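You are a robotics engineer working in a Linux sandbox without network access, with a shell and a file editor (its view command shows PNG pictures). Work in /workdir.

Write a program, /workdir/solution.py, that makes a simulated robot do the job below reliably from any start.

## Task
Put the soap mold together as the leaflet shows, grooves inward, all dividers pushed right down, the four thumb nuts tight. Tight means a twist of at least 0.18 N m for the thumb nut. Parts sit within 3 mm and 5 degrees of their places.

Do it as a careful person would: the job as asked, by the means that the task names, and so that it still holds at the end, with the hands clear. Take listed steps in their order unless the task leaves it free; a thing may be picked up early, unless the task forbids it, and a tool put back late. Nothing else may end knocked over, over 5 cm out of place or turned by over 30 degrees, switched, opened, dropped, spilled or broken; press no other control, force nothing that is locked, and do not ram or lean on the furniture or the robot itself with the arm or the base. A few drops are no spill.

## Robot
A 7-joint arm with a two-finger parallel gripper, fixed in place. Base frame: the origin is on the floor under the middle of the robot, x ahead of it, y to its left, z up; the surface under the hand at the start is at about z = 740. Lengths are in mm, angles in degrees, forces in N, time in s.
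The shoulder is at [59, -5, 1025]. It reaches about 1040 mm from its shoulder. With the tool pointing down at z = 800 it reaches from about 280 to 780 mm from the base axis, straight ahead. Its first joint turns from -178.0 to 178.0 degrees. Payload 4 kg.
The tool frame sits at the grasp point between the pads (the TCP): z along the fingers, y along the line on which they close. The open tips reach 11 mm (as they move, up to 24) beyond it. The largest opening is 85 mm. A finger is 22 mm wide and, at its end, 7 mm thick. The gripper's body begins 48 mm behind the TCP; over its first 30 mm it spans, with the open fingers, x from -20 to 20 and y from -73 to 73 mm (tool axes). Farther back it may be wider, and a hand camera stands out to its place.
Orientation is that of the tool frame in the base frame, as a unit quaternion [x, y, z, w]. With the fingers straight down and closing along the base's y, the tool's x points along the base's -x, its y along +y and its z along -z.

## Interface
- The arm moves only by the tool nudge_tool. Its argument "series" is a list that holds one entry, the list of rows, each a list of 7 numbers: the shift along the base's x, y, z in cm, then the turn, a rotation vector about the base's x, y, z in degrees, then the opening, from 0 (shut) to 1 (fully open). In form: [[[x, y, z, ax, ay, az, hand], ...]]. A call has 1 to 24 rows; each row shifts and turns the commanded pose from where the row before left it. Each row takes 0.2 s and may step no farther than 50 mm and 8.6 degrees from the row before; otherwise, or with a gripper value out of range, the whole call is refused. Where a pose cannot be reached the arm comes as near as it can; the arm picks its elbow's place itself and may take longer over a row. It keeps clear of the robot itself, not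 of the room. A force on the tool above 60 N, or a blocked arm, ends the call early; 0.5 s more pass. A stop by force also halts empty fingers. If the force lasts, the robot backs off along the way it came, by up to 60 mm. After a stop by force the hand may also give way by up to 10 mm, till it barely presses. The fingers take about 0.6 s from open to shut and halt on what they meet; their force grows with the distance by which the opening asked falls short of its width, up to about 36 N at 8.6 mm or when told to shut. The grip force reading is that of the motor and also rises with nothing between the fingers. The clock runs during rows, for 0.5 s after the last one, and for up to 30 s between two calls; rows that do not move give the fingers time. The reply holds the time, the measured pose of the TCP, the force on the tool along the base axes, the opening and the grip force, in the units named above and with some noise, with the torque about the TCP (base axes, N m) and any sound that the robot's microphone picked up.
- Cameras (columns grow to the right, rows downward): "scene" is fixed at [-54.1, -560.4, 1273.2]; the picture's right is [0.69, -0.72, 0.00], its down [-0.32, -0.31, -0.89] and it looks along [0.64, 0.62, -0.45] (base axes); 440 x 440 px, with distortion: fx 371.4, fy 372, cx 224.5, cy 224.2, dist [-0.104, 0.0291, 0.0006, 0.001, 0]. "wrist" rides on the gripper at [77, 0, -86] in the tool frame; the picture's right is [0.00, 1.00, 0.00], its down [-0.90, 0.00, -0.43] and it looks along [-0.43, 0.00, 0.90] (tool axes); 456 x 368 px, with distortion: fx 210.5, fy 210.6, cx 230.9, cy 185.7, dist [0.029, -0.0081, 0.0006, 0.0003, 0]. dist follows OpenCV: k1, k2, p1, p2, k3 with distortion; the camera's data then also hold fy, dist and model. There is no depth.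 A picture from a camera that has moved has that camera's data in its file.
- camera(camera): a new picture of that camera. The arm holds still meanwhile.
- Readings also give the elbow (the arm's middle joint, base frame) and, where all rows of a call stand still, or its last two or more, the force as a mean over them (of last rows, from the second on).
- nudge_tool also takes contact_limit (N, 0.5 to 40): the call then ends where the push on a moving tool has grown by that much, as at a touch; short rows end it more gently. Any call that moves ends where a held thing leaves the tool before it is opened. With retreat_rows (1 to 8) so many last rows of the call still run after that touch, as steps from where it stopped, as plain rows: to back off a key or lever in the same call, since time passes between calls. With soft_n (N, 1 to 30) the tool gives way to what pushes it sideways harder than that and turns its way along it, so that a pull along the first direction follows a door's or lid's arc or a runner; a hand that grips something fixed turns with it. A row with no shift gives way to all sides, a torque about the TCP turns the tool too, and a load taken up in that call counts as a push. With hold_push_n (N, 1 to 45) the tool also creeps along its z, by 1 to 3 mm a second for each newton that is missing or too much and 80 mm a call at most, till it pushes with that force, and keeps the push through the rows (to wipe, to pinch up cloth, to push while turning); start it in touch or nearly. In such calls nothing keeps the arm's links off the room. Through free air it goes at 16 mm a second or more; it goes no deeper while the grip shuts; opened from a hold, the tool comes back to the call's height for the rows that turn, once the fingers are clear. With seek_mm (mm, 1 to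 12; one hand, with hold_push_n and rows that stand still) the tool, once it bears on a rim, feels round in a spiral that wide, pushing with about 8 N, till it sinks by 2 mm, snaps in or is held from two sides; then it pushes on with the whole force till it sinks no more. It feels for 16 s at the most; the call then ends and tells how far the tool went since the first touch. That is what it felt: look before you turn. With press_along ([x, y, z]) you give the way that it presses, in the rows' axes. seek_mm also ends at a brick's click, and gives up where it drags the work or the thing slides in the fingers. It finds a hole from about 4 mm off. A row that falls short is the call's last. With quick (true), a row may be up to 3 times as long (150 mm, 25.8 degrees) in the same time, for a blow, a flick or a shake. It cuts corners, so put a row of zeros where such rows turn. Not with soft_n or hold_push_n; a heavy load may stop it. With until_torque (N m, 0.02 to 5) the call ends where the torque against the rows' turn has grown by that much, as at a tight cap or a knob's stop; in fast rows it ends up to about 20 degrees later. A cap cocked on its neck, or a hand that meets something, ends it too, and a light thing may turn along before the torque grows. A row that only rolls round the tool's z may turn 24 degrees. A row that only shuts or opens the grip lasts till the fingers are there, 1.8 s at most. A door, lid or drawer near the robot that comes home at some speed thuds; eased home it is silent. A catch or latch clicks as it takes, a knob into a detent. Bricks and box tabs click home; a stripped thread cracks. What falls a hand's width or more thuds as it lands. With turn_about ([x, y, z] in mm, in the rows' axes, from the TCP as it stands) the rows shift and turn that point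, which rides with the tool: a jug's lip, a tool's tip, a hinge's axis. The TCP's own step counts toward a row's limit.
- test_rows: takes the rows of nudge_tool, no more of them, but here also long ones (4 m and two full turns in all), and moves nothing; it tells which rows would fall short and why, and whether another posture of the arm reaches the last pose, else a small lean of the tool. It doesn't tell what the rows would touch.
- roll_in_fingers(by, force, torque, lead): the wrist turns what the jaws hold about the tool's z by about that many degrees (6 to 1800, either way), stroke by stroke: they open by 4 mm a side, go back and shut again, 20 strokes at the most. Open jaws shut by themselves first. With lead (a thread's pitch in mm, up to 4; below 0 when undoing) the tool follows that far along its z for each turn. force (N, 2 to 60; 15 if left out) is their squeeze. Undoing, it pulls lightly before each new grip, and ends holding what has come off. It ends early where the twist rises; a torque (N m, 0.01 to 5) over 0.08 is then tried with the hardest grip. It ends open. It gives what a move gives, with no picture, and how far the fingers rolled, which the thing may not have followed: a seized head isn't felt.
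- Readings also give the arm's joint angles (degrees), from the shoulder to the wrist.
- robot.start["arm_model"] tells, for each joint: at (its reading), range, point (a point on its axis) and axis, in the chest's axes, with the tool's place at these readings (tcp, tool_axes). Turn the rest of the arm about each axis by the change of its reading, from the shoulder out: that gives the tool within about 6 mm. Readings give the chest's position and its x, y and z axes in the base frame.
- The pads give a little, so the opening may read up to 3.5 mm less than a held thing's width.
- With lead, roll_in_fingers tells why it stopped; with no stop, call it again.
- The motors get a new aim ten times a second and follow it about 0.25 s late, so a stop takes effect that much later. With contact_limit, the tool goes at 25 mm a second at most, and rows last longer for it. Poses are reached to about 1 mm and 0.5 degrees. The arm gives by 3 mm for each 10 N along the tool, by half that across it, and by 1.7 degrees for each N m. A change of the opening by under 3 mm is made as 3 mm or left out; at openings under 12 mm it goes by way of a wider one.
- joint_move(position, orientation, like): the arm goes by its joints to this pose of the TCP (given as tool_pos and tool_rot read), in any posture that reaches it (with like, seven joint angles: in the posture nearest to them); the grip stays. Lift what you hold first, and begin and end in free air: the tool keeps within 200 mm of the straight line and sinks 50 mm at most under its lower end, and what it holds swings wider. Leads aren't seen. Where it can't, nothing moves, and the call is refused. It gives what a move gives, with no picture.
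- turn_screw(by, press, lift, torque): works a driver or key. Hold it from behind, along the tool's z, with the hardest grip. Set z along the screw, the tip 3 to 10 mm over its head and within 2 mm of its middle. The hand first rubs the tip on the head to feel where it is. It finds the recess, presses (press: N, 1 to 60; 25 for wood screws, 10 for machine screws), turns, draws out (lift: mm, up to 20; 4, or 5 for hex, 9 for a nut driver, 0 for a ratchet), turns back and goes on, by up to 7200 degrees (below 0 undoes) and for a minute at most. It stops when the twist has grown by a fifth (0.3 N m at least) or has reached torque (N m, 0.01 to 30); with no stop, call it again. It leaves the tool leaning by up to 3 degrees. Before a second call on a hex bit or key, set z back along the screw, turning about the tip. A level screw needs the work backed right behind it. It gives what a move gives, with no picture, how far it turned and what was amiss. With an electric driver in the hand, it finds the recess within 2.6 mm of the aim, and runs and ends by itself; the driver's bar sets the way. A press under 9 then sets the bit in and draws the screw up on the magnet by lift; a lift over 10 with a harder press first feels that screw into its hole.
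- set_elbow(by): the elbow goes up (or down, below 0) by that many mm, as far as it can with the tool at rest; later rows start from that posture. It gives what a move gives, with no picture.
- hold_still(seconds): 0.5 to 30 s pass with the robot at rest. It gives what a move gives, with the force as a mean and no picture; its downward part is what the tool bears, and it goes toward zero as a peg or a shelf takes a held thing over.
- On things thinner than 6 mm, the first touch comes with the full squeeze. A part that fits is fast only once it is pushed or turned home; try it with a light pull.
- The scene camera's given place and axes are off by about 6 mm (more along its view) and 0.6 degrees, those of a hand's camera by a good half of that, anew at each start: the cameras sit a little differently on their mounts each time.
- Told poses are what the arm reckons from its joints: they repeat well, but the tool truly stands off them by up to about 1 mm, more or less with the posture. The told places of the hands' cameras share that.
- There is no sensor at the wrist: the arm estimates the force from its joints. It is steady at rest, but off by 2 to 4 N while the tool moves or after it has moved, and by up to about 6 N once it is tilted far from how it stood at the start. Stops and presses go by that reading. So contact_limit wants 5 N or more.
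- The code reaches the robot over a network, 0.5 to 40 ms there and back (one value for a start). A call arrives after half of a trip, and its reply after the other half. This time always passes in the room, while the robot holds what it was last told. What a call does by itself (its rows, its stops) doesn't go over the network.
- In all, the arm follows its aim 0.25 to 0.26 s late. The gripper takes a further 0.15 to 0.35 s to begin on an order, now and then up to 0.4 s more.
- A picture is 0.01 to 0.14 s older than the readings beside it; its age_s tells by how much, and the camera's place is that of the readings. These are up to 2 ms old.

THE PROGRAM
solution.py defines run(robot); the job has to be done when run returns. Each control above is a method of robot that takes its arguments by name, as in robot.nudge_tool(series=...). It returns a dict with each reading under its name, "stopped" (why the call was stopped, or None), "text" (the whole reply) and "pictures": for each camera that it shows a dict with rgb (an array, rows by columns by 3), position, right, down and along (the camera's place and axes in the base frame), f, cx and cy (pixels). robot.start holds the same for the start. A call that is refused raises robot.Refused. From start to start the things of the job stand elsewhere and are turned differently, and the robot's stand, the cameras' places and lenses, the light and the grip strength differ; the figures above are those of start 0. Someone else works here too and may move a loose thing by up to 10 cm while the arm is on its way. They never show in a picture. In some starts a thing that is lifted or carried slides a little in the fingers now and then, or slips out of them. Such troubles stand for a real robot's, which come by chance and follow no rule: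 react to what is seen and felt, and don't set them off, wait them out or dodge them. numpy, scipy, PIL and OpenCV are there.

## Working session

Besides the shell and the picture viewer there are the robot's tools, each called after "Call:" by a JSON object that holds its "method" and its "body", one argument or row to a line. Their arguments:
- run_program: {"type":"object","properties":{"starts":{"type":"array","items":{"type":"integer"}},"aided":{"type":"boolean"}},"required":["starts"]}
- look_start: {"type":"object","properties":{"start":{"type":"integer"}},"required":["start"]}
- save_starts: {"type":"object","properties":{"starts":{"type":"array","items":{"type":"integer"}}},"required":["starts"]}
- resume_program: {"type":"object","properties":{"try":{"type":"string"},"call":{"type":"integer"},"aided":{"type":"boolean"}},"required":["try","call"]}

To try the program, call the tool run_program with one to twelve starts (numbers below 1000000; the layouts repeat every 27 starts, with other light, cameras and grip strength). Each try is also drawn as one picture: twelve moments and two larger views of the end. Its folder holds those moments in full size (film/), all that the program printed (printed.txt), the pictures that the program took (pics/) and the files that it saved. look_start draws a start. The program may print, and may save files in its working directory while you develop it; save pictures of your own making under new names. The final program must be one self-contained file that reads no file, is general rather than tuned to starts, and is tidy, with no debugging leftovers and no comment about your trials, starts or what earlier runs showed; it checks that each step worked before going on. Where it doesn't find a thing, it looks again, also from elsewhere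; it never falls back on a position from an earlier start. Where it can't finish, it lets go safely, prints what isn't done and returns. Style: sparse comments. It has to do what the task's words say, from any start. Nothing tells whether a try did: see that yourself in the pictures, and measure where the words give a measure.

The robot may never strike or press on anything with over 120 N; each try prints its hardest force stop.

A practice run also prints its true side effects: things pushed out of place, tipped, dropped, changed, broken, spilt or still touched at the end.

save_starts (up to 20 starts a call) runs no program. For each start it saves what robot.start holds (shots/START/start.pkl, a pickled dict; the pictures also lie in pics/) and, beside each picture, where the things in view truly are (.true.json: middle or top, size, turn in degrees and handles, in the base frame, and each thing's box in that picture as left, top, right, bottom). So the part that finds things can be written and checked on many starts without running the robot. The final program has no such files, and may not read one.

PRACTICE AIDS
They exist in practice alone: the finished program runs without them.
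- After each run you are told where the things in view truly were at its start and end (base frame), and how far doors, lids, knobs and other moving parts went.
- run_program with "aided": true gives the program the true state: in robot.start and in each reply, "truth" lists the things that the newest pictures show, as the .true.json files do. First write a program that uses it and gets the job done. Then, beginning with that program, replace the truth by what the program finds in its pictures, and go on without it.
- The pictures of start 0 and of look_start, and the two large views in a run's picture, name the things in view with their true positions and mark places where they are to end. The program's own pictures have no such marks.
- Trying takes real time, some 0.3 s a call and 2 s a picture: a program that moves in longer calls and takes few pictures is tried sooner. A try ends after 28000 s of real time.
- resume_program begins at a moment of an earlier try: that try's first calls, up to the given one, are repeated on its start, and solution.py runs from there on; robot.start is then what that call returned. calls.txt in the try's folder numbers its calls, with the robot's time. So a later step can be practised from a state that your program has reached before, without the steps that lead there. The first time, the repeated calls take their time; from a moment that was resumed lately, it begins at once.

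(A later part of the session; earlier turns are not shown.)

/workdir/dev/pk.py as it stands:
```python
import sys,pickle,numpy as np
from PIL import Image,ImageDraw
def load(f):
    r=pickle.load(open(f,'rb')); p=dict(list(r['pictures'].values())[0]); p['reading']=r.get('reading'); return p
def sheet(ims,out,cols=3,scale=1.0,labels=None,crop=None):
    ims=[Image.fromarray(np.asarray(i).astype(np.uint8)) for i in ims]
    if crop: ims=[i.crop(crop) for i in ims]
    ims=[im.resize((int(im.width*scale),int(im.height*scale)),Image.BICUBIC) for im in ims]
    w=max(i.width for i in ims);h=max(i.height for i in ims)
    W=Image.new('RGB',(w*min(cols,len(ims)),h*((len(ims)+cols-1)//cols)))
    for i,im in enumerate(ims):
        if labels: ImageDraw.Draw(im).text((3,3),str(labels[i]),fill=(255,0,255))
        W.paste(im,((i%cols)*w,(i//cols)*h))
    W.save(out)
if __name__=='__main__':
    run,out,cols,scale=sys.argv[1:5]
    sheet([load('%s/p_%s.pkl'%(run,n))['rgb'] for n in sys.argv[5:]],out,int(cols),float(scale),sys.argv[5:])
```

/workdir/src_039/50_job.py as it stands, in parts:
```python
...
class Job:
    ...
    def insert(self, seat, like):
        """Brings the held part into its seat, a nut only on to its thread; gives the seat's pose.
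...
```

Call:
{"method": "run_program", "body": {
  "starts": [47,48,49,50,51,52,53,54,55,56,57,58]
}}

```text
start 47: the program ran to its end; ended at 2054 s after 949 calls; force stops 0; side effects: none; picture: runs/039_start47/film.png
truly, at the start (base frame, mm): mold base middle [700.0, 146.0, 793.0], turned -90.0 degrees; grooved side middle [665.0, 346.0, 771.0], turned 180.0 degrees; mold end middle [665.0, 456.0, 771.0], turned 180.0 degrees; long divider middle [665.0, -54.0, 771.0], turned 0.0 degrees; clamp batten middle [724.0, 619.0, 752.0], turned 147.0 degrees; grooved side middle [665.0, 401.0, 771.0], turned 0.0 degrees; mold end middle [665.0, 501.0, 771.0], turned 0.0 degrees; long divider middle [665.0, -92.0, 771.0], turned 0.0 degrees; clamp batten middle [608.0, -322.0, 752.0], turned 148.0 degrees; cross divider middle [665.0, -130.0, 771.0], turned 0.0 degrees; cross divider middle [665.0, -168.0, 771.0], turned 0.0 degrees; cross divider middle [665.0, -206.0, 771.0], turned 0.0 degrees; thumb nut middle [540.0, 251.0, 756.0], turned -90.0 degrees; thumb nut middle [524.0, 207.0, 756.0], turned 106.0 degrees; thumb nut middle [483.0, 152.0, 749.0], turned -12.0 degrees; thumb nut middle [498.0, 76.0, 756.0], turned -153.0 degrees
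truly, at the end (base frame, mm): mold base middle [609.0, 146.0, 793.0], turned -90.0 degrees; grooved side middle [516.0, 145.0, 789.0], turned -90.0 degrees; mold end middle [608.0, 260.0, 789.0], turned -180.0 degrees; long divider middle [636.0, 145.0, 789.0], turned 90.0 degrees; clamp batten middle [608.0, 276.0, 817.0], turned 90.0 degrees; grooved side middle [701.0, 145.0, 789.0], turned 90.0 degrees; mold end middle [608.0, 30.0, 789.0], turned 0.0 degrees; long divider middle [580.0, 145.0, 789.0], turned 90.0 degrees; clamp batten middle [609.0, 18.0, 817.0], turned 90.0 degrees; cross divider middle [607.0, 145.0, 789.0], turned 0.0 degrees; cross divider middle [607.0, 201.0, 789.0], turned 0.0 degrees; cross divider middle [608.0, 90.0, 789.0], turned 0.0 degrees; thumb nut middle [517.0, 17.0, 829.0], turned -146.0 degrees; thumb nut middle [517.0, 275.0, 829.0], turned -164.0 degrees; thumb nut middle [701.0, 275.0, 829.0], turned 8.0 degrees; thumb nut middle [701.0, 17.0, 829.0], turned 168.0 degrees
The mold is assembled and its four nuts are tight.

start 48: the program ran to its end; ended at 1867 s after 835 calls; force stops 0; side effects: none; picture: runs/039_start48/film.png
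truly, at the start (base frame, mm): mold base middle [644.0, 93.0, 793.0], turned -90.0 degrees; grooved side middle [566.0, 299.0, 771.0], turned 6.0 degrees; mold end middle [610.0, 403.0, 771.0], turned 180.0 degrees; long divider middle [608.0, -107.0, 771.0], turned 0.0 degrees; grooved side middle [610.0, 348.0, 771.0], turned 0.0 degrees; mold end middle [610.0, 448.0, 771.0], turned 0.0 degrees; long divider middle [608.0, -145.0, 771.0], turned 0.0 degrees; clamp batten middle [524.0, -324.0, 754.0], turned -108.0 degrees; cross divider middle [608.0, -183.0, 771.0], turned 0.0 degrees; cross divider middle [608.0, -221.0, 771.0], turned 0.0 degrees; cross divider middle [607.0, -259.0, 771.0], turned 0.0 degrees; thumb nut middle [457.0, 219.0, 756.0], turned 117.0 degrees; thumb nut middle [485.0, 169.0, 756.0], turned -31.0 degrees; thumb nut middle [445.0, 81.0, 756.0], turned -79.0 degrees; thumb nut middle [504.0, 58.0, 756.0], turned 176.0 degrees; mold board middle [609.0, 93.0, 751.0], turned -90.0 degrees
truly, at the end (base frame, mm): mold base middle [622.0, 96.0, 793.0], turned -91.0 degrees; grooved side middle [529.0, 98.0, 789.0], turned -91.0 degrees; mold end middle [622.0, 212.0, 789.0], turned 179.0 degrees; long divider middle [649.0, 98.0, 789.0], turned 89.0 degrees; clamp batten middle [623.0, 226.0, 817.0], turned -91.0 degrees; grooved side middle [715.0, 96.0, 789.0], turned 89.0 degrees; mold end middle [620.0, -18.0, 789.0], turned -1.0 degrees; long divider middle [593.0, 98.0, 789.0], turned 89.0 degrees; clamp batten middle [620.0, -32.0, 817.0], turned -91.0 degrees; cross divider middle [621.0, 98.0, 789.0], turned -1.0 degrees; cross divider middle [621.0, 154.0, 789.0], turned -1.0 degrees; cross divider middle [620.0,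 43.0, 789.0], turned -1.0 degrees; thumb nut middle [715.0, 224.0, 829.0], turned 98.0 degrees; thumb nut middle [532.0, 226.0, 829.0], turned -39.0 degrees; thumb nut middle [529.0, -32.0, 829.0], turned -119.0 degrees; thumb nut middle [713.0, -34.0, 829.0], turned 136.0 degrees
The mold is assembled and its four nuts are tight.

start 49: the program ran to its end; ended at 1832 s after 827 calls; force stops 0; side effects: none; picture: runs/039_start49/film.png
truly, at the start (base frame, mm): mold base middle [600.0, 96.0, 793.0], turned -90.0 degrees; grooved side middle [565.0, 296.0, 771.0], turned 180.0 degrees; mold end middle [565.0, 406.0, 771.0], turned 180.0 degrees; long divider middle [565.0, -104.0, 771.0], turned 0.0 degrees; clamp batten middle [624.0, 573.0, 750.0], turned 73.0 degrees; grooved side middle [565.0, 351.0, 771.0], turned 0.0 degrees; mold end middle [565.0, 451.0, 771.0], turned 0.0 degrees; long divider middle [565.0, -142.0, 771.0], turned 0.0 degrees; clamp batten middle [543.0, -402.0, 745.0], turned 102.0 degrees; cross divider middle [565.0, -180.0, 771.0], turned 0.0 degrees; cross divider middle [565.0, -218.0, 771.0], turned 0.0 degrees; cross divider middle [565.0, -256.0, 771.0], turned 0.0 degrees; thumb nut middle [379.0, 213.0, 753.0], turned -88.0 degrees; thumb nut middle [405.0, 107.0, 756.0], turned -30.0 degrees; thumb nut middle [462.0, 70.0, 756.0], turned 93.0 degrees; thumb nut middle [440.0, 12.0, 756.0], turned -89.0 degrees
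truly, at the end (base frame, mm): mold base middle [600.0, 97.0, 793.0], turned -90.0 degrees; grooved side middle [508.0, 98.0, 789.0], turned -90.0 degrees; mold end middle [600.0, 212.0, 789.0], turned 179.0 degrees; long divider middle [627.0, 97.0, 789.0], turned 90.0 degrees; clamp batten middle [601.0, 226.0, 817.0], turned 90.0 degrees; grooved side middle [693.0, 96.0, 789.0], turned 90.0 degrees; mold end middle [599.0, -18.0, 789.0], turned 0.0 degrees; long divider middle [571.0, 97.0, 789.0], turned 90.0 degrees; clamp batten middle [600.0, -33.0, 817.0], turned 90.0 degrees; cross divider middle [600.0, 97.0, 789.0], turned 0.0 degrees; cross divider middle [600.0, 153.0, 789.0], turned 0.0 degrees; cross divider middle [599.0, 41.0, 789.0], turned -1.0 degrees; thumb nut middle [509.0, 226.0, 829.0], turned 56.0 degrees; thumb nut middle [693.0, 225.0, 829.0], turned -49.0 degrees; thumb nut middle [691.0, -33.0, 829.0], turned 52.0 degrees; thumb nut middle [507.0, -32.0, 829.0], turned -133.0 degrees
The mold is assembled and its four nuts are tight.

start 50: the program ran to its end; ended at 1853 s after 883 calls; force stops 0; side effects: none; picture: runs/039_start50/film.png
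truly, at the start (base frame, mm): mold base middle [600.0, 146.0, 793.0], turned -90.0 degrees; grooved side middle [565.0, 346.0, 771.0], turned 180.0 degrees; mold end middle [565.0, 456.0, 771.0], turned 180.0 degrees; long divider middle [565.0, -54.0, 771.0], turned 0.0 degrees; clamp batten middle [596.0, 554.0, 754.0], turned -93.0 degrees; grooved side middle [565.0, 401.0, 771.0], turned 0.0 degrees; mold end middle [565.0, 501.0, 771.0], turned 0.0 degrees; long divider middle [565.0, -92.0, 771.0], turned 0.0 degrees; clamp batten middle [552.0, -292.0, 754.0], turned 110.0 degrees; cross divider middle [565.0, -130.0, 771.0], turned 0.0 degrees; cross divider middle [565.0, -168.0, 771.0], turned 0.0 degrees; cross divider middle [565.0, -206.0, 771.0], turned 0.0 degrees; thumb nut middle [385.0, 183.0, 750.0], turned -104.0 degrees; thumb nut middle [463.0, 163.0, 756.0], turned 5.0 degrees; thumb nut middle [440.0, 111.0, 756.0], turned -90.0 degrees; thumb nut middle [427.0, 59.0, 756.0], turned -164.0 degrees
truly, at the end (base frame, mm): mold base middle [595.0, 147.0, 793.0], turned -90.0 degrees; grooved side middle [502.0, 148.0, 789.0], turned -90.0 degrees; mold end middle [594.0, 262.0, 789.0], turned 179.0 degrees; long divider middle [622.0, 147.0, 789.0], turned -90.0 degrees; clamp batten middle [595.0, 275.0, 817.0], turned -90.0 degrees; grooved side middle [687.0, 146.0, 789.0], turned 90.0 degrees; mold end middle [594.0, 31.0, 789.0], turned -1.0 degrees; long divider middle [566.0, 148.0, 789.0], turned 90.0 degrees; clamp batten middle [594.0, 18.0, 817.0], turned 90.0 degrees; cross divider middle [594.0, 147.0, 789.0], turned 0.0 degrees; cross divider middle [594.0, 203.0, 789.0], turned 0.0 degrees; cross divider middle [594.0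, 91.0, 789.0], turned 0.0 degrees; thumb nut middle [502.0, 19.0, 829.0], turned 11.0 degrees; thumb nut middle [504.0, 277.0, 829.0], turned 12.0 degrees; thumb nut middle [688.0, 276.0, 829.0], turned -84.0 degrees; thumb nut middle [686.0, 18.0, 829.0], turned 179.0 degrees
truly, parts that move: stock room door turns from 0 (shut) to 100 (open) degrees: 92 at the start, 92 to 92 on the way, 92 at the end
The mold is assembled and its four nuts are tight.

start 51: the program ran to its end; ended at 2729 s after 1375 calls; force stops 0; side effects: none; picture: runs/039_start51/film.png
truly, at the start (base frame, mm): mold base middle [713.0, 68.0, 793.0], turned -90.0 degrees; grooved side middle [678.0, 268.0, 771.0], turned -180.0 degrees; mold end middle [678.0, 378.0, 771.0], turned -180.0 degrees; long divider middle [678.0, -132.0, 771.0], turned 0.0 degrees; clamp batten middle [757.0, 558.0, 745.0], turned -87.0 degrees; grooved side middle [642.0, 338.0, 771.0], turned -4.0 degrees; mold end middle [678.0, 423.0, 771.0], turned 0.0 degrees; long divider middle [678.0, -170.0, 771.0], turned 0.0 degrees; clamp batten middle [675.0, -396.0, 752.0], turned 51.0 degrees; cross divider middle [678.0, -208.0, 771.0], turned 0.0 degrees; cross divider middle [678.0, -246.0, 771.0], turned 0.0 degrees; cross divider middle [678.0, -284.0, 771.0], turned 0.0 degrees; thumb nut middle [480.0, 185.0, 747.0], turned -57.0 degrees; thumb nut middle [565.0, 111.0, 756.0], turned 82.0 degrees; thumb nut middle [544.0, 8.0, 756.0], turned 21.0 degrees; thumb nut middle [484.0, -23.0, 747.0], turned -91.0 degrees
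truly, at the end (base frame, mm): mold base middle [639.0, 68.0, 793.0], turned -90.0 degrees; grooved side middle [546.0, 67.0, 789.0], turned -90.0 degrees; mold end middle [639.0, 183.0, 789.0], turned -180.0 degrees; long divider middle [668.0, 67.0, 789.0], turned 90.0 degrees; clamp batten middle [637.0, 196.0, 817.0], turned -90.0 degrees; grooved side middle [732.0, 68.0, 789.0], turned 90.0 degrees; mold end middle [640.0, -48.0, 789.0], turned 0.0 degrees; long divider middle [611.0, 67.0, 789.0], turned -90.0 degrees; clamp batten middle [639.0, -62.0, 817.0], turned 90.0 degrees; cross divider middle [640.0, 67.0, 789.0], turned 0.0 degrees; cross divider middle [640.0, 123.0, 789.0], turned 0.0 degrees; cross divider middle [640.0, 10.0, 789.0], turned 0.0 degrees; thumb nut middle [546.0, 196.0, 829.0], turned -52.0 degrees; thumb nut middle [730.0, 197.0, 829.0], turned 44.0 degrees; thumb nut middle [731.0, -61.0, 829.0], turned -34.0 degrees; thumb nut middle [547.0, -62.0, 829.0], turned -157.0 degrees
Stopped: the nut is not where it was. Not done: 1 x nut to put in, 4 x nut to make tight.

start 52: the program ran to its end; ended at 1869 s after 823 calls; force stops 0; side effects: none; picture: runs/039_start52/film.png
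truly, at the start (base frame, mm): mold base middle [604.0, 119.0, 793.0], turned -90.0 degrees; grooved side middle [568.0, 319.0, 771.0], turned -180.0 degrees; mold end middle [567.0, 429.0, 771.0], turned -180.0 degrees; long divider middle [570.0, -81.0, 771.0], turned 0.0 degrees; clamp batten middle [630.0, 534.0, 754.0], turned -87.0 degrees; grooved side middle [567.0, 374.0, 771.0], turned 0.0 degrees; mold end middle [567.0, 474.0, 771.0], turned 0.0 degrees; long divider middle [570.0, -119.0, 771.0], turned 0.0 degrees; clamp batten middle [503.0, -386.0, 745.0], turned 105.0 degrees; cross divider middle [571.0, -157.0, 771.0], turned 0.0 degrees; cross divider middle [571.0, -195.0, 771.0], turned 0.0 degrees; cross divider middle [571.0, -233.0, 771.0], turned 0.0 degrees; thumb nut middle [389.0, 191.0, 750.0], turned -99.0 degrees; thumb nut middle [444.0, 153.0, 756.0], turned -90.0 degrees; thumb nut middle [429.0, 109.0, 756.0], turned 14.0 degrees; thumb nut middle [391.0, 52.0, 752.0], turned 70.0 degrees
truly, at the end (base frame, mm): mold base middle [604.0, 119.0, 793.0], turned -90.0 degrees; grooved side middle [511.0, 119.0, 789.0], turned -90.0 degrees; mold end middle [603.0, 234.0, 789.0], turned 180.0 degrees; long divider middle [631.0, 118.0, 789.0], turned 90.0 degrees; clamp batten middle [604.0, 247.0, 817.0], turned -90.0 degrees; grooved side middle [697.0, 118.0, 789.0], turned 90.0 degrees; mold end middle [603.0, 3.0, 789.0], turned 0.0 degrees; long divider middle [575.0, 118.0, 789.0], turned 90.0 degrees; clamp batten middle [605.0, -9.0, 817.0], turned 90.0 degrees; cross divider middle [603.0, 119.0, 789.0], turned 0.0 degrees; cross divider middle [603.0, 174.0, 789.0], turned 0.0 degrees; cross divider middle [603.0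, 63.0, 789.0], turned 0.0 degrees; thumb nut middle [697.0, 248.0, 829.0], turned -114.0 degrees; thumb nut middle [513.0, 248.0, 829.0], turned -106.0 degrees; thumb nut middle [696.0, -10.0, 829.0], turned -15.0 degrees; thumb nut middle [512.0, -10.0, 829.0], turned -9.0 degrees
The mold is assembled and its four nuts are tight.

start 53: the program ran to its end; ended at 2036 s after 935 calls; force stops 0; side effects: none; picture: runs/039_start53/film.png
truly, at the start (base frame, mm): mold base middle [661.0, 111.0, 793.0], turned -91.0 degrees; grooved side middle [628.0, 311.0, 771.0], turned 179.0 degrees; mold end middle [629.0, 421.0, 771.0], turned 179.0 degrees; long divider middle [624.0, -89.0, 771.0], turned -1.0 degrees; clamp batten middle [627.0, 573.0, 750.0], turned 79.0 degrees; grooved side middle [628.0, 366.0, 771.0], turned -1.0 degrees; mold end middle [629.0, 466.0, 771.0], turned -1.0 degrees; long divider middle [624.0, -127.0, 771.0], turned -1.0 degrees; clamp batten middle [566.0, -363.0, 745.0], turned -81.0 degrees; cross divider middle [623.0, -165.0, 771.0], turned -1.0 degrees; cross divider middle [623.0, -203.0, 771.0], turned -1.0 degrees; cross divider middle [623.0, -241.0, 771.0], turned -1.0 degrees; thumb nut middle [506.0, 239.0, 756.0], turned -88.0 degrees; thumb nut middle [507.0, 116.0, 756.0], turned -78.0 degrees; thumb nut middle [441.0, 77.0, 747.0], turned -63.0 degrees; thumb nut middle [483.0, -7.0, 756.0], turned -13.0 degrees
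truly, at the end (base frame, mm): mold base middle [621.0, 113.0, 793.0], turned -91.0 degrees; grooved side middle [528.0, 114.0, 789.0], turned -91.0 degrees; mold end middle [622.0, 229.0, 789.0], turned 179.0 degrees; long divider middle [648.0, 114.0, 789.0], turned 89.0 degrees; clamp batten middle [622.0, 242.0, 817.0], turned 89.0 degrees; grooved side middle [714.0, 113.0, 789.0], turned 89.0 degrees; mold end middle [619.0, -1.0, 789.0], turned 0.0 degrees; long divider middle [592.0, 114.0, 789.0], turned 89.0 degrees; clamp batten middle [619.0, -17.0, 817.0], turned -91.0 degrees; cross divider middle [621.0, 114.0, 789.0], turned 0.0 degrees; cross divider middle [621.0, 170.0, 789.0], turned 0.0 degrees; cross divider middle [619.0, 58.0, 789.0], turned 0.0 degrees; thumb nut middle [530.0, 243.0, 829.0], turned -117.0 degrees; thumb nut middle [527.0, -15.0, 829.0], turned -133.0 degrees; thumb nut middle [714.0, 241.0, 829.0], turned -101.0 degrees; thumb nut middle [711.0, -17.0, 829.0], turned -72.0 degrees
The mold is assembled and its four nuts are tight.

start 54: the program ran to its end; ended at 1926 s after 886 calls; force stops 0; side effects: none; picture: runs/039_start54/film.png
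truly, at the start (base frame, mm): mold base middle [652.0, 142.0, 793.0], turned -89.0 degrees; grooved side middle [614.0, 342.0, 771.0], turned -179.0 degrees; mold end middle [613.0, 452.0, 771.0], turned -179.0 degrees; long divider middle [619.0, -58.0, 771.0], turned 1.0 degrees; clamp batten middle [678.0, 588.0, 753.0], turned -77.0 degrees; grooved side middle [614.0, 397.0, 771.0], turned 1.0 degrees; mold end middle [612.0, 497.0, 771.0], turned 1.0 degrees; long divider middle [620.0, -96.0, 771.0], turned 1.0 degrees; clamp batten middle [556.0, -312.0, 752.0], turned 110.0 degrees; cross divider middle [620.0, -134.0, 771.0], turned 1.0 degrees; cross divider middle [621.0, -172.0, 771.0], turned 1.0 degrees; cross divider middle [621.0, -210.0, 771.0], turned 1.0 degrees; thumb nut middle [503.0, 223.0, 756.0], turned -165.0 degrees; thumb nut middle [517.0, 144.0, 756.0], turned -14.0 degrees; thumb nut middle [475.0, 88.0, 756.0], turned 73.0 degrees; thumb nut middle [493.0, 35.0, 756.0], turned -89.0 degrees
truly, at the end (base frame, mm): mold base middle [610.0, 142.0, 793.0], turned -88.0 degrees; grooved side middle [517.0, 138.0, 789.0], turned -88.0 degrees; mold end middle [605.0, 256.0, 789.0], turned -178.0 degrees; long divider middle [636.0, 142.0, 789.0], turned 92.0 degrees; clamp batten middle [605.0, 272.0, 817.0], turned -88.0 degrees; grooved side middle [702.0, 145.0, 789.0], turned 92.0 degrees; mold end middle [611.0, 27.0, 789.0], turned 2.0 degrees; long divider middle [580.0, 141.0, 789.0], turned 92.0 degrees; clamp batten middle [613.0, 12.0, 817.0], turned 92.0 degrees; cross divider middle [608.0, 141.0, 789.0], turned 2.0 degrees; cross divider middle [607.0, 197.0, 789.0], turned 2.0 degrees; cross divider middle [610.0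, 85.0, 789.0], turned 2.0 degrees; thumb nut middle [514.0, 268.0, 829.0], turned -109.0 degrees; thumb nut middle [698.0, 273.0, 829.0], turned 13.0 degrees; thumb nut middle [705.0, 15.0, 829.0], turned 36.0 degrees; thumb nut middle [521.0, 10.0, 829.0], turned -107.0 degrees
The mold is assembled and its four nuts are tight.

start 55: the program ran to its end; ended at 1820 s after 840 calls; force stops 0; side effects: none; picture: runs/039_start55/film.png
truly, at the start (base frame, mm): mold base middle [550.0, 96.0, 793.0], turned -90.0 degrees; grooved side middle [515.0, 296.0, 771.0], turned 180.0 degrees; mold end middle [515.0, 406.0, 771.0], turned 180.0 degrees; long divider middle [515.0, -104.0, 771.0], turned 0.0 degrees; clamp batten middle [570.0, 547.0, 753.0], turned -64.0 degrees; grooved side middle [635.0, 338.0, 771.0], turned 3.0 degrees; mold end middle [515.0, 451.0, 771.0], turned 0.0 degrees; long divider middle [515.0, -142.0, 771.0], turned 0.0 degrees; clamp batten middle [462.0, -298.0, 754.0], turned -88.0 degrees; cross divider middle [515.0, -180.0, 771.0], turned 0.0 degrees; cross divider middle [515.0, -218.0, 771.0], turned 0.0 degrees; cross divider middle [515.0, -256.0, 771.0], turned 0.0 degrees; thumb nut middle [395.0, 173.0, 756.0], turned 83.0 degrees; thumb nut middle [328.0, 154.0, 747.0], turned 157.0 degrees; thumb nut middle [336.0, 88.0, 751.0], turned 168.0 degrees; thumb nut middle [368.0, 39.0, 756.0], turned -115.0 degrees
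truly, at the end (base frame, mm): mold base middle [548.0, 97.0, 793.0], turned -90.0 degrees; grooved side middle [455.0, 97.0, 789.0], turned -90.0 degrees; mold end middle [547.0, 212.0, 789.0], turned 180.0 degrees; long divider middle [575.0, 97.0, 789.0], turned 90.0 degrees; clamp batten middle [547.0, 226.0, 817.0], turned -90.0 degrees; grooved side middle [641.0, 97.0, 789.0], turned 90.0 degrees; mold end middle [548.0, -18.0, 789.0], turned 0.0 degrees; long divider middle [519.0, 97.0, 789.0], turned 90.0 degrees; clamp batten middle [547.0, -33.0, 817.0], turned -90.0 degrees; cross divider middle [547.0, 97.0, 789.0], turned 0.0 degrees; cross divider middle [547.0, 153.0, 789.0], turned 0.0 degrees; cross divider middle [547.0, 41.0, 789.0], turned 0.0 degrees; thumb nut middle [456.0, 226.0, 829.0], turned 62.0 degrees; thumb nut middle [640.0, 225.0, 829.0], turned 126.0 degrees; thumb nut middle [455.0, -32.0, 829.0], turned 58.0 degrees; thumb nut middle [639.0, -33.0, 829.0], turned -167.0 degrees
The mold is assembled and its four nuts are tight.

start 56: the program ran to its end; ended at 1851 s after 841 calls; force stops 0; side effects: none; picture: runs/039_start56/film.png
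truly, at the start (base frame, mm): mold base middle [696.0, 92.0, 793.0], turned 91.0 degrees; grooved side middle [624.0, 299.0, 771.0], turned 180.0 degrees; mold end middle [625.0, 409.0, 771.0], turned 180.0 degrees; long divider middle [621.0, -101.0, 771.0], turned 0.0 degrees; clamp batten middle [695.0, 522.0, 754.0], turned -84.0 degrees; grooved side middle [624.0, 354.0, 771.0], turned 0.0 degrees; mold end middle [625.0, 454.0, 771.0], turned 0.0 degrees; long divider middle [621.0, -139.0, 771.0], turned 0.0 degrees; clamp batten middle [689.0, -306.0, 754.0], turned -93.0 degrees; cross divider middle [621.0, -177.0, 771.0], turned 0.0 degrees; cross divider middle [621.0, -215.0, 771.0], turned 0.0 degrees; cross divider middle [620.0, -253.0, 771.0], turned 0.0 degrees; thumb nut middle [481.0, 246.0, 756.0], turned -127.0 degrees; thumb nut middle [471.0, 140.0, 756.0], turned -63.0 degrees; thumb nut middle [437.0, 84.0, 747.0], turned 28.0 degrees; thumb nut middle [497.0, -5.0, 756.0], turned -90.0 degrees
truly, at the end (base frame, mm): mold base middle [631.0, 92.0, 793.0], turned 90.0 degrees; grooved side middle [538.0, 92.0, 789.0], turned -90.0 degrees; mold end middle [629.0, 207.0, 789.0], turned -180.0 degrees; long divider middle [657.0, 93.0, 789.0], turned 90.0 degrees; clamp batten middle [629.0, 221.0, 817.0], turned -89.0 degrees; grooved side middle [724.0, 93.0, 789.0], turned 90.0 degrees; mold end middle [630.0, -23.0, 789.0], turned 0.0 degrees; long divider middle [601.0, 93.0, 789.0], turned 90.0 degrees; clamp batten middle [631.0, -37.0, 817.0], turned -90.0 degrees; cross divider middle [630.0, 93.0, 789.0], turned 0.0 degrees; cross divider middle [629.0, 149.0, 789.0], turned 0.0 degrees; cross divider middle [630.0,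 36.0, 789.0], turned 0.0 degrees; thumb nut middle [538.0, 220.0, 829.0], turned -149.0 degrees; thumb nut middle [722.0, 221.0, 829.0], turned -99.0 degrees; thumb nut middle [540.0, -38.0, 829.0], turned -29.0 degrees; thumb nut middle [724.0, -37.0, 829.0], turned -140.0 degrees
The mold is assembled and its four nuts are tight.

start 57: the program ran to its end; ended at 1427 s after 812 calls; force stops 0; side effects: none; picture: runs/039_start57/film.png
truly, at the start (base frame, mm): mold base middle [655.0, 132.0, 793.0], turned -92.0 degrees; grooved side middle [626.0, 333.0, 771.0], turned 178.0 degrees; mold end middle [629.0, 443.0, 771.0], turned 178.0 degrees; long divider middle [614.0, -67.0, 771.0], turned -2.0 degrees; clamp batten middle [611.0, 621.0, 745.0], turned -90.0 degrees; grooved side middle [628.0, 388.0, 771.0], turned -2.0 degrees; mold end middle [631.0, 488.0, 771.0], turned -2.0 degrees; long divider middle [613.0, -105.0, 771.0], turned -2.0 degrees; clamp batten middle [607.0, -279.0, 754.0], turned -92.0 degrees; cross divider middle [611.0, -143.0, 771.0], turned -2.0 degrees; cross divider middle [610.0, -181.0, 771.0], turned -2.0 degrees; cross divider middle [609.0, -219.0, 771.0], turned -2.0 degrees; thumb nut middle [528.0, 254.0, 756.0], turned -175.0 degrees; thumb nut middle [463.0, 205.0, 756.0], turned 62.0 degrees; thumb nut middle [474.0, 147.0, 756.0], turned -97.0 degrees; thumb nut middle [492.0, 32.0, 756.0], turned -92.0 degrees
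truly, at the end (base frame, mm): mold base middle [614.0, 134.0, 793.0], turned -92.0 degrees; grooved side middle [521.0, 137.0, 789.0], turned -92.0 degrees; mold end middle [615.0, 250.0, 789.0], turned 179.0 degrees; long divider middle [640.0, 135.0, 789.0], turned 88.0 degrees; clamp batten middle [615.0, 198.0, 817.0], turned -91.0 degrees; grooved side middle [706.0, 132.0, 789.0], turned 89.0 degrees; mold end middle [609.0, 19.0, 789.0], turned -1.0 degrees; long divider middle [584.0, 136.0, 789.0], turned 88.0 degrees; clamp batten middle [607.0, -279.0, 754.0], turned -92.0 degrees; cross divider middle [612.0, 135.0, 789.0], turned -2.0 degrees; cross divider middle [613.0, 191.0, 789.0], turned -2.0 degrees; cross divider middle [610.0, 80.0, 789.0], turned -2.0 degrees; thumb nut middle [486.0, 327.0, 756.0], turned -177.0 degrees; thumb nut middle [463.0, 205.0, 756.0], turned 62.0 degrees; thumb nut middle [474.0, 147.0, 756.0], turned -97.0 degrees; thumb nut middle [482.0, -153.0, 756.0], turned -94.0 degrees
Stopped: the batten is not where it was. Not done: 2 x batten to put in, 4 x nut to put in, 4 x nut to make tight.

start 58: the program ran to its end; ended at 1907 s after 870 calls; force stops 0; side effects: none; picture: runs/039_start58/film.png
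truly, at the start (base frame, mm): mold base middle [551.0, 180.0, 793.0], turned 95.0 degrees; grooved side middle [515.0, 396.0, 771.0], turned 180.0 degrees; mold end middle [515.0, 506.0, 771.0], turned 180.0 degrees; long divider middle [515.0, -4.0, 771.0], turned 0.0 degrees; clamp batten middle [506.0, 666.0, 745.0], turned 89.0 degrees; grooved side middle [515.0, 451.0, 771.0], turned 0.0 degrees; mold end middle [515.0, 551.0, 771.0], turned 0.0 degrees; long divider middle [515.0, -42.0, 771.0], turned 0.0 degrees; clamp batten middle [549.0, -285.0, 745.0], turned 87.0 degrees; cross divider middle [515.0, -80.0, 771.0], turned 0.0 degrees; cross divider middle [515.0, -118.0, 771.0], turned 0.0 degrees; cross divider middle [515.0, -156.0, 771.0], turned 0.0 degrees; thumb nut middle [401.0, 331.0, 756.0], turned 28.0 degrees; thumb nut middle [390.0, 231.0, 756.0], turned -90.0 degrees; thumb nut middle [338.0, 161.0, 752.0], turned 173.0 degrees; thumb nut middle [374.0, 111.0, 756.0], turned 88.0 degrees
truly, at the end (base frame, mm): mold base middle [550.0, 179.0, 793.0], turned 95.0 degrees; grooved side middle [457.0, 171.0, 789.0], turned -85.0 degrees; mold end middle [539.0, 293.0, 789.0], turned -175.0 degrees; long divider middle [576.0, 181.0, 789.0], turned 95.0 degrees; clamp batten middle [538.0, 309.0, 817.0], turned -85.0 degrees; grooved side middle [643.0, 186.0, 789.0], turned 95.0 degrees; mold end middle [558.0, 63.0, 789.0], turned 5.0 degrees; long divider middle [520.0, 176.0, 789.0], turned 95.0 degrees; clamp batten middle [560.0, 52.0, 817.0], turned 95.0 degrees; cross divider middle [548.0, 178.0, 789.0], turned 5.0 degrees; cross divider middle [544.0, 234.0, 789.0], turned 5.0 degrees; cross divider middle [553.0, 123.0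, 789.0], turned 5.0 degrees; thumb nut middle [447.0, 300.0, 829.0], turned 38.0 degrees; thumb nut middle [631.0, 316.0, 829.0], turned -78.0 degrees; thumb nut middle [469.0, 43.0, 829.0], turned 101.0 degrees; thumb nut middle [652.0, 58.0, 829.0], turned 69.0 degrees
The mold is assembled and its four nuts are tight.
```

```bash
cd /workdir; ls runs/039_start51 runs/039_start57; ls runs/039_start51/pics | wc -l; ls runs/039_start57/pics | head -8; head -c 1500 runs/039_start57/calls.txt; wc -l /tmp/rA.txt; grep -v " OK " /tmp/rA.txt | cut -c1-150
```

```text
runs/039_start51:
calls.txt
film
film.png
pics
printed.txt
solution.py

runs/039_start57:
calls.txt
film
film.png
pics
printed.txt
solution.py
528
000_scene.json
000_scene.png
000_wrist.json
000_wrist.png
003_wrist.json
003_wrist.png
005_wrist.json
005_wrist.png
1 9.3 s joint_move
2 9.3 s camera
3 11.7 s nudge_tool
4 11.7 s camera
5 15.6 s nudge_tool
6 15.6 s camera
7 19.8 s nudge_tool
8 19.9 s camera
9 21.5 s nudge_tool
10 21.6 s camera
11 24.9 s nudge_tool
12 25.0 s camera
13 28.8 s nudge_tool
14 28.8 s camera
15 41.7 s nudge_tool
16 41.7 s camera
17 43.6 s nudge_tool
18 43.6 s camera
19 46.0 s nudge_tool
20 46.1 s camera
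21 48.0 s nudge_tool
22 48.1 s camera
23 49.6 s nudge_tool
24 49.7 s camera
25 51.4 s nudge_tool
26 51.4 s camera
27 53.1 s nudge_tool
28 53.1 s camera
29 80.8 s nudge_tool
30 80.8 s camera
31 83.3 s nudge_tool
32 83.4 s camera
33 87.2 s nudge_tool
34 87.2 s camera
35 88.5 s nudge_tool
36 90.9 s nudge_tool
37 92.0 s nudge_tool
38 93.4 s nudge_tool
39 97.2 s nudge_tool
40 97.2 s camera
41 98.1 s nudge_tool
42 100.8 s nudge_tool
43 102.0 s nudge_tool
44 102.7 s nudge_tool
45 103.5 s nudge_tool
46 104.4 s nudge_tool
47 105.2 s nudge_tool
48 108.7 s nudge_tool
49 109.4 s nudge_tool
50 113.0 s nudge_tool
51 113.7 s nudge_tool
52 114.5 s nudge_tool
53 115.2 s nudge_tool
54 116.0 s nudge_tool
55 119.5 s nudge_tool
56 120.3 s nudge_tool
57 123.8 s nudge_tool
58 124.8 s nudge_tool
59 125.5 s nudge_tool
60 126.2 s nudge_tool
61 127.2 s nudge_tool
62 130.9 s nudge_tool
63 132.3 s nudge_tool
64 133.0 s nudge_tool
65 134.6 s nudge_tool
66 135.9 s nudge_tool
67 140.1 s nudge_tool
68 140.1 s camera
69 141.9 s nudge_tool
70 141.9 s camera
71 144.9 s nudge_tool
72 144.9 s camera
73 147.5 s nudge_tool
74 147.5 s camera
75 151.6 s n183 /tmp/rA.txt
021_start3 48 end BAD e 1.6 tilt 83/90 yaw 177/-3 sup 0.81/513 m 0.81 t 51
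021_start6 46 side NONE [([485.0, 314.0, 789.0], -147.0, 0), ([583.0, 160.0, 789.0], 33.0, 0)]
021_start6 145 side NONE [([623.0, 495.0, 789.0], 176.0, 0), ([609.0, 312.0, 789.0], 176.0, 0)]
034_start516 89 cross BAD e 15.6 tilt 16/17 yaw 179/-1 sup 0.63/337 m 0.55 t 28
037_start501 33 side BAD e 4.6 tilt 17/17 yaw 79/79 sup 0.70/976 m 0.68 t 68
037_start508 73 cross BAD e 0.5 tilt 110/116 yaw -0/0 sup 0.84/419 m 0.84 t 39
037_start508 163 cross BAD e 1.5 tilt 84/90 yaw 180/0 sup 0.81/377 m 0.81 t 32
037_start521 69 end NONE [([617.0, 235.0, 800.0], 28.0, 56)]
037_start523 45 end BAD e 3.3 tilt 78/90 yaw -2/178 sup 0.83/363 m 0.83 t 47
```

View /workdir/runs/039_start57/film.png

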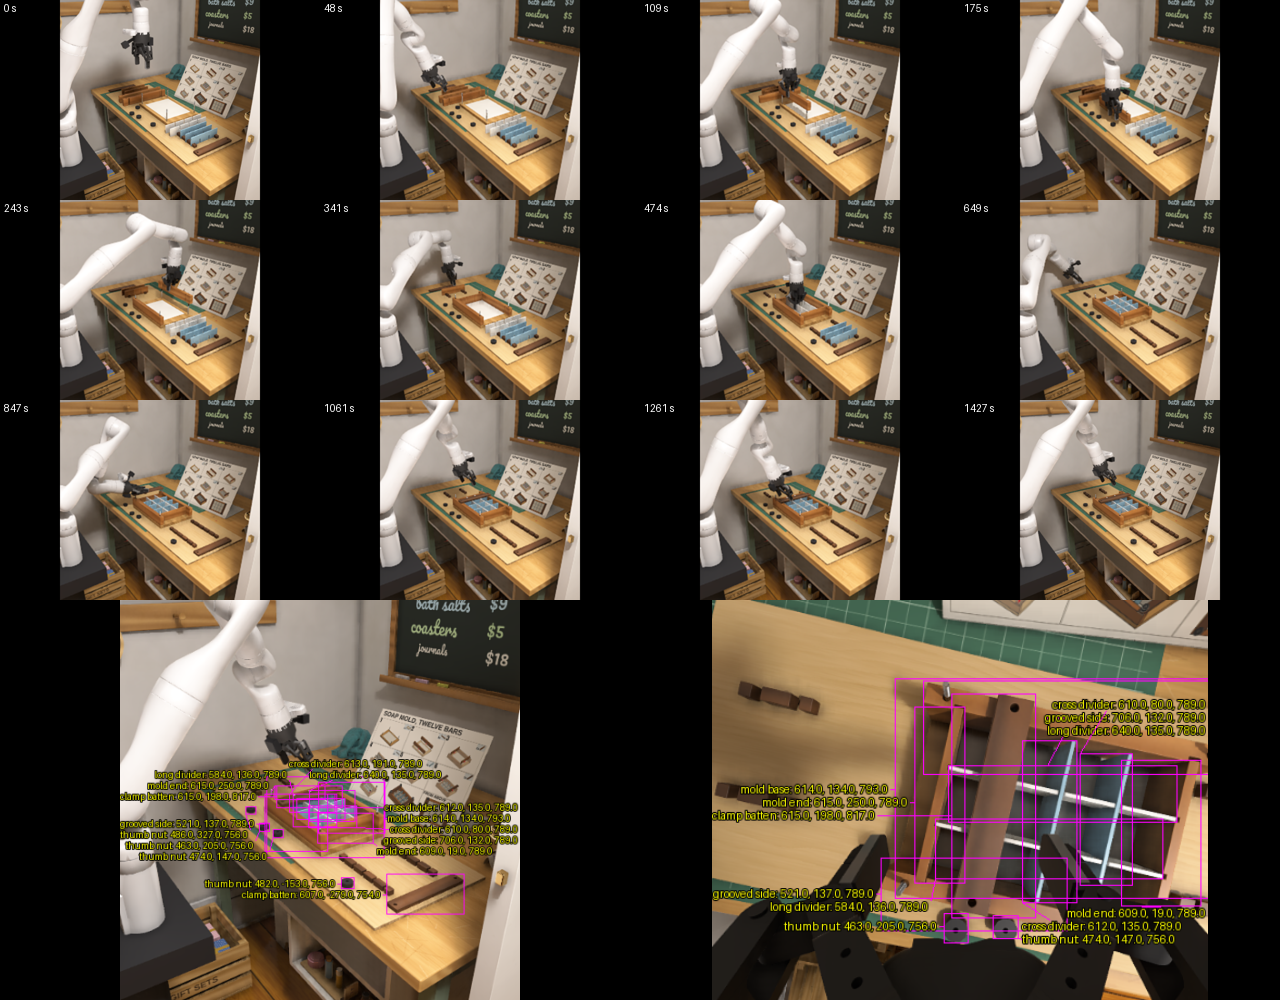

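```bash
cd /workdir && cat > dev/tl.py <<'E'
import sys,json,glob,os,numpy as np
# timeline of a tidy-build run: tl.py run from to
run='/workdir/runs/'+sys.argv[1];a,b=int(sys.argv[2]),int(sys.argv[3])
calls={int(l.split()[0]):l.split() for l in open(run+'/calls.txt')}
last=None
for f in sorted(glob.glob(run+'/pics/*_wrist.json'),key=lambda f:int(os.path.basename(f).split('_')[0])):
    n=int(os.path.basename(f).split('_')[0])
    if a<=n<=b:
        d=json.load(open(f));p=np.array(d['position']);al=np.array(d['along']);hit=p+al*(770-p[2])/al[2]
        print(n,calls.get(n-1,['',''])[1],p.round().astype(int),'->',hit[:2].round().astype(int),end=' | ')
E
cat > dev/pv.py <<'E'
import sys,cv2
sys.path.insert(0,'/workdir/dev')
from pk import sheet
# pv.py cols scale run n,n,n
r='/workdir/runs/'+sys.argv[3];ns=sys.argv[4].split(',')
sheet([cv2.imread('%s/pics/%03d_wrist.png'%(r,int(n))) for n in ns],'/workdir/v/a.png',int(sys.argv[1]),float(sys.argv[2]),ns)
E
cat runs/039_start57/pics/003_wrist.json; echo; python3 dev/tl.py 039_start57 400 900
```

```text
{"position": [532.5, 80.3, 1128.9], "right": [0.0027, -1.0, 0.0037], "down": [-0.9999, -0.0027, 0.0096], "along": [-0.0096, -0.0037, -0.9999], "f": 210.5, "cx": 230.9, "cy": 185.7, "fy": 210.6, "dist": [0.029, -0.0081, 0.0006, 0.0003, 0], "model": "radial", "age_s": 0.018}
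406 643.7 [565 188 989] -> [564 188] | 409 648.0 [563  72 988] -> [562  72] | 411 651.2 [ 595 -178  974] -> [ 593 -177] | 413 654.1 [ 546 -243  973] -> [ 544 -243] | 415 658.7 [ 686 -221  914] -> [ 617 -218] | 421 665.5 [691  90 976] -> [592  92] | 443 710.5 [562  72 989] -> [560  73] | 445 714.8 [564 189 989] -> [563 189] | 447 719.0 [540 567 973] -> [538 566] | 449 723.3 [599 594 974] -> [598 592] | 451 727.6 [596 618 924] -> [636 621] | 458 744.3 [596 199 973] -> [650 198] | 513 868.3 [550 266 992] -> [689 262] | 516 876.1 [ 617  198 1058] -> [538 183] | 518 877.6 [ 616   75 1058] -> [535  70] | 520 882.3 [540 200 953] -> [702 197] | 572 976.8 [516 268 981] -> [738 259] | 574 988.6 [ 621  199 1058] -> [541 182] | 577 990.8 [ 618   78 1057] -> [537  69] | 579 995.5 [512 202 939] -> [754 195] | 590 1006.5 [570 190 988] -> [569 188] | 592 1008.5 [567  74 988] -> [566  72] | 594 1010.3 [ 566  135 1019] -> [565 133] | 596 1042.3 [ 616  194 1018] -> [615 190] | 598 1044.9 [ 566  250 1019] -> [565 247] | 600 1047.6 [ 515  191 1018] -> [515 189] | 603 1050.2 [552 162 973] -> [552 160] | 605 1052.3 [615 229 973] -> [614 228] | 607 1053.8 [552 161 974] -> [551 159] | 609 1055.8 [615 229 973] -> [613 227] | 611 1058.4 [ 538  159 1048] -> [537 156] | 613 1060.6 [ 601  226 1049] -> [600 224] | 615 1062.0 [552 161 973] -> [551 159] | 617 1063.8 [615 229 974] -> [615 227] | 621 1069.2 [569 190 989] -> [568 188] | 623 1071.4 [566  74 988] -> [566  72] | 625 1073.2 [ 552    7 1048] -> [551   4] | 627 1074.8 [ 561  255 1048] -> [559 252] | 629 1076.5 [ 620 -121 1028] -> [ 619 -124] | 631 1078.1 [ 647 -310 1028] -> [ 644 -311] | 633 1080.3 [ 489  -16 1028] -> [487 -20] | 635 1082.1 [ 496  192 1028] -> [495 189] | 637 1114.1 [ 595  311 1028] -> [594 308] | 639 1116.7 [ 671  470 1028] ->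 [670 466] | 642 1121.9 [ 705  333 1029] -> [705 331] | 644 1124.0 [568 190 989] -> [567 187] | 646 1125.4 [565  74 988] -> [563  73] | 648 1127.3 [553 162 973] -> [552 159] | 650 1129.9 [615 229 974] -> [614 226] | 652 1130.8 [553 161 973] -> [552 159] | 654 1133.5 [616 229 973] -> [614 227] | 656 1135.3 [ 538  158 1049] -> [538 156] | 658 1139.1 [ 602  226 1049] -> [600 224] | 660 1141.0 [553 161 973] -> [552 159] | 662 1143.6 [615 229 973] -> [614 227] | 667 1147.1 [569 190 988] -> [568 188] | 669 1148.7 [564  73 988] -> [563  71] | 671 1150.1 [ 513  -32 1028] -> [513 -35] | 673 1152.3 [ 539 -218 1028] -> [ 537 -219] | 675 1154.1 [ 426   76 1029] -> [380  68] | 677 1186.1 [ 390  278 1028] -> [390 274] | 679 1188.7 [ 491  398 1028] -> [489 395] | 681 1191.4 [ 566  558 1028] -> [565 554] | 683 1194.0 [ 600  421 1028] -> [599 419] | 685 1196.0 [568 190 988] -> [567 188] | 687 1197.4 [565  74 988] -> [564  72] | 689 1199.3 [553 161 973] -> [552 159] | 692 1202.8 [616 229 973] -> [614 227] | 694 1205.5 [553 162 973] -> [552 160] | 696 1207.3 [615 229 973] -> [614 227] | 698 1211.0 [ 538  159 1049] -> [538 156] | 700 1213.6 [ 602  226 1048] -> [600 223] | 702 1216.7 [553 161 973] -> [552 158] | 704 1218.5 [615 228 973] -> [614 226] | 708 1221.9 [567 190 989] -> [567 188] | 710 1224.2 [565  74 989] -> [564  72] | 712 1226.4 [ 663  -80 1028] -> [661 -82] | 714 1228.2 [ 687 -268 1028] -> [ 686 -270] | 716 1260.9 [ 530   25 1029] -> [528  22] | 718 1263.5 [ 538  234 1029] -> [537 231] | 720 1266.2 [ 637  353 1028] -> [636 349] | 722 1268.8 [ 713  513 1028] -> [711 511] | 724 1271.1 [ 708  376 1029] -> [707 374] | 726 1272.5 [568 190 988] -> [567 188] | 728 1274.4 [564  74 989] -> [564  72] | 731 1277.0 [553 161 973] -> [552 159] | 733 1279.4 [615 229 974] -> [614 227] | 735 1280.8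 [553 161 973] -> [552 159] | 737 1282.6 [616 229 973] -> [614 227] | 739 1287.3 [ 538  159 1049] -> [537 155] | 741 1289.1 [ 602  226 1048] -> [600 224] | 743 1292.2 [552 160 974] -> [552 159] | 745 1294.0 [615 229 974] -> [614 227] | 749 1297.4 [568 190 989] -> [566 189] | 751 1299.1 [564  74 989] -> [563  72] | 753 1301.1 [ 562  -76 1028] -> [560 -78] | 755 1303.0 [ 588 -262 1028] -> [ 587 -264] | 757 1335.0 [ 431   27 1029] -> [429  25] | 759 1337.6 [ 439  235 1028] -> [438 232] | 761 1340.5 [ 538  354 1028] -> [537 351] | 763 1343.0 [ 614  513 1028] -> [613 510] | 765 1345.3 [ 647  378 1028] -> [646 374] | 767 1346.7 [568 191 988] -> [567 189] | 769 1348.6 [564  74 989] -> [564  71] | 772 1352.0 [553 161 974] -> [552 159] | 774 1354.7 [615 228 973] -> [615 226] | 776 1356.5 [553 160 974] -> [552 158] | 778 1360.1 [616 229 973] -> [615 227] | 780 1361.9 [ 538  158 1049] -> [538 154] | 782 1364.1 [ 602  226 1048] -> [600 222] | 784 1366.0 [552 161 974] -> [552 159] | 786 1367.7 [616 228 974] -> [615 226] | 790 1371.8 [568 190 989] -> [567 188] | 792 1374.0 [564  73 989] -> [564  71] | 794 1375.9 [ 621 -121 1029] -> [ 618 -123] | 796 1408.7 [ 647 -309 1028] -> [ 646 -311] | 798 1411.3 [ 489  -16 1029] -> [487 -19] | 800 1414.0 [ 496  192 1028] -> [496 189] | 802 1416.7 [ 596  310 1028] -> [594 307] | 804 1419.0 [ 672  469 1028] -> [671 467] | 806 1420.3 [ 706  333 1029] -> [705 330] | 808 1422.3 [567 190 988] -> [567 188] | 810 1424.9 [565  74 988] -> [564  72] | 813 1427.1 [553 161 973] -> [552 159] | 815  [616 229 973] -> [615 226] | 817  [553 162 973] -> [553 159] | 819  [616 228 973] -> [614 226] | 821  [ 539  158 1049] -> [538 156] | 823  [ 602  226 1048] -> [600 223] | 825  [553 161 973] -> [552 159] | 827  [615 228 974] -> [614 226] | 831  [568 190 989] -> [567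 188] | 833  [565  73 989] -> [564  71] | 835  [ 513  -32 1029] -> [512 -34] | 837  [ 540 -218 1028] -> [ 538 -221] | 839  [ 428   75 1028] -> [381  67] | 841  [ 391  277 1028] -> [391 275] | 843  [ 491  397 1028] -> [490 395] | 845  [ 566  557 1028] -> [565 555] | 847  [ 599  422 1028] -> [599 419] | 849  [568 190 989] -> [567 188] | 851  [564  74 988] -> [564  73] | 854  [553 161 974] -> [553 158] | 856  [615 230 974] -> [615 227] | 858  [553 160 974] -> [552 159] | 860  [615 228 974] -> [614 226] | 862  [ 538  158 1049] -> [536 155] | 864  [ 602  226 1048] -> [600 223] | 866  [552 160 973] -> [551 158] | 868  [615 228 974] -> [615 226] | 
```

```bash
cd /workdir && python3 dev/pv.py 3 1.3 039_start57 447,449,451,458,513,520,572,579,590
```

```text
(no output)
```

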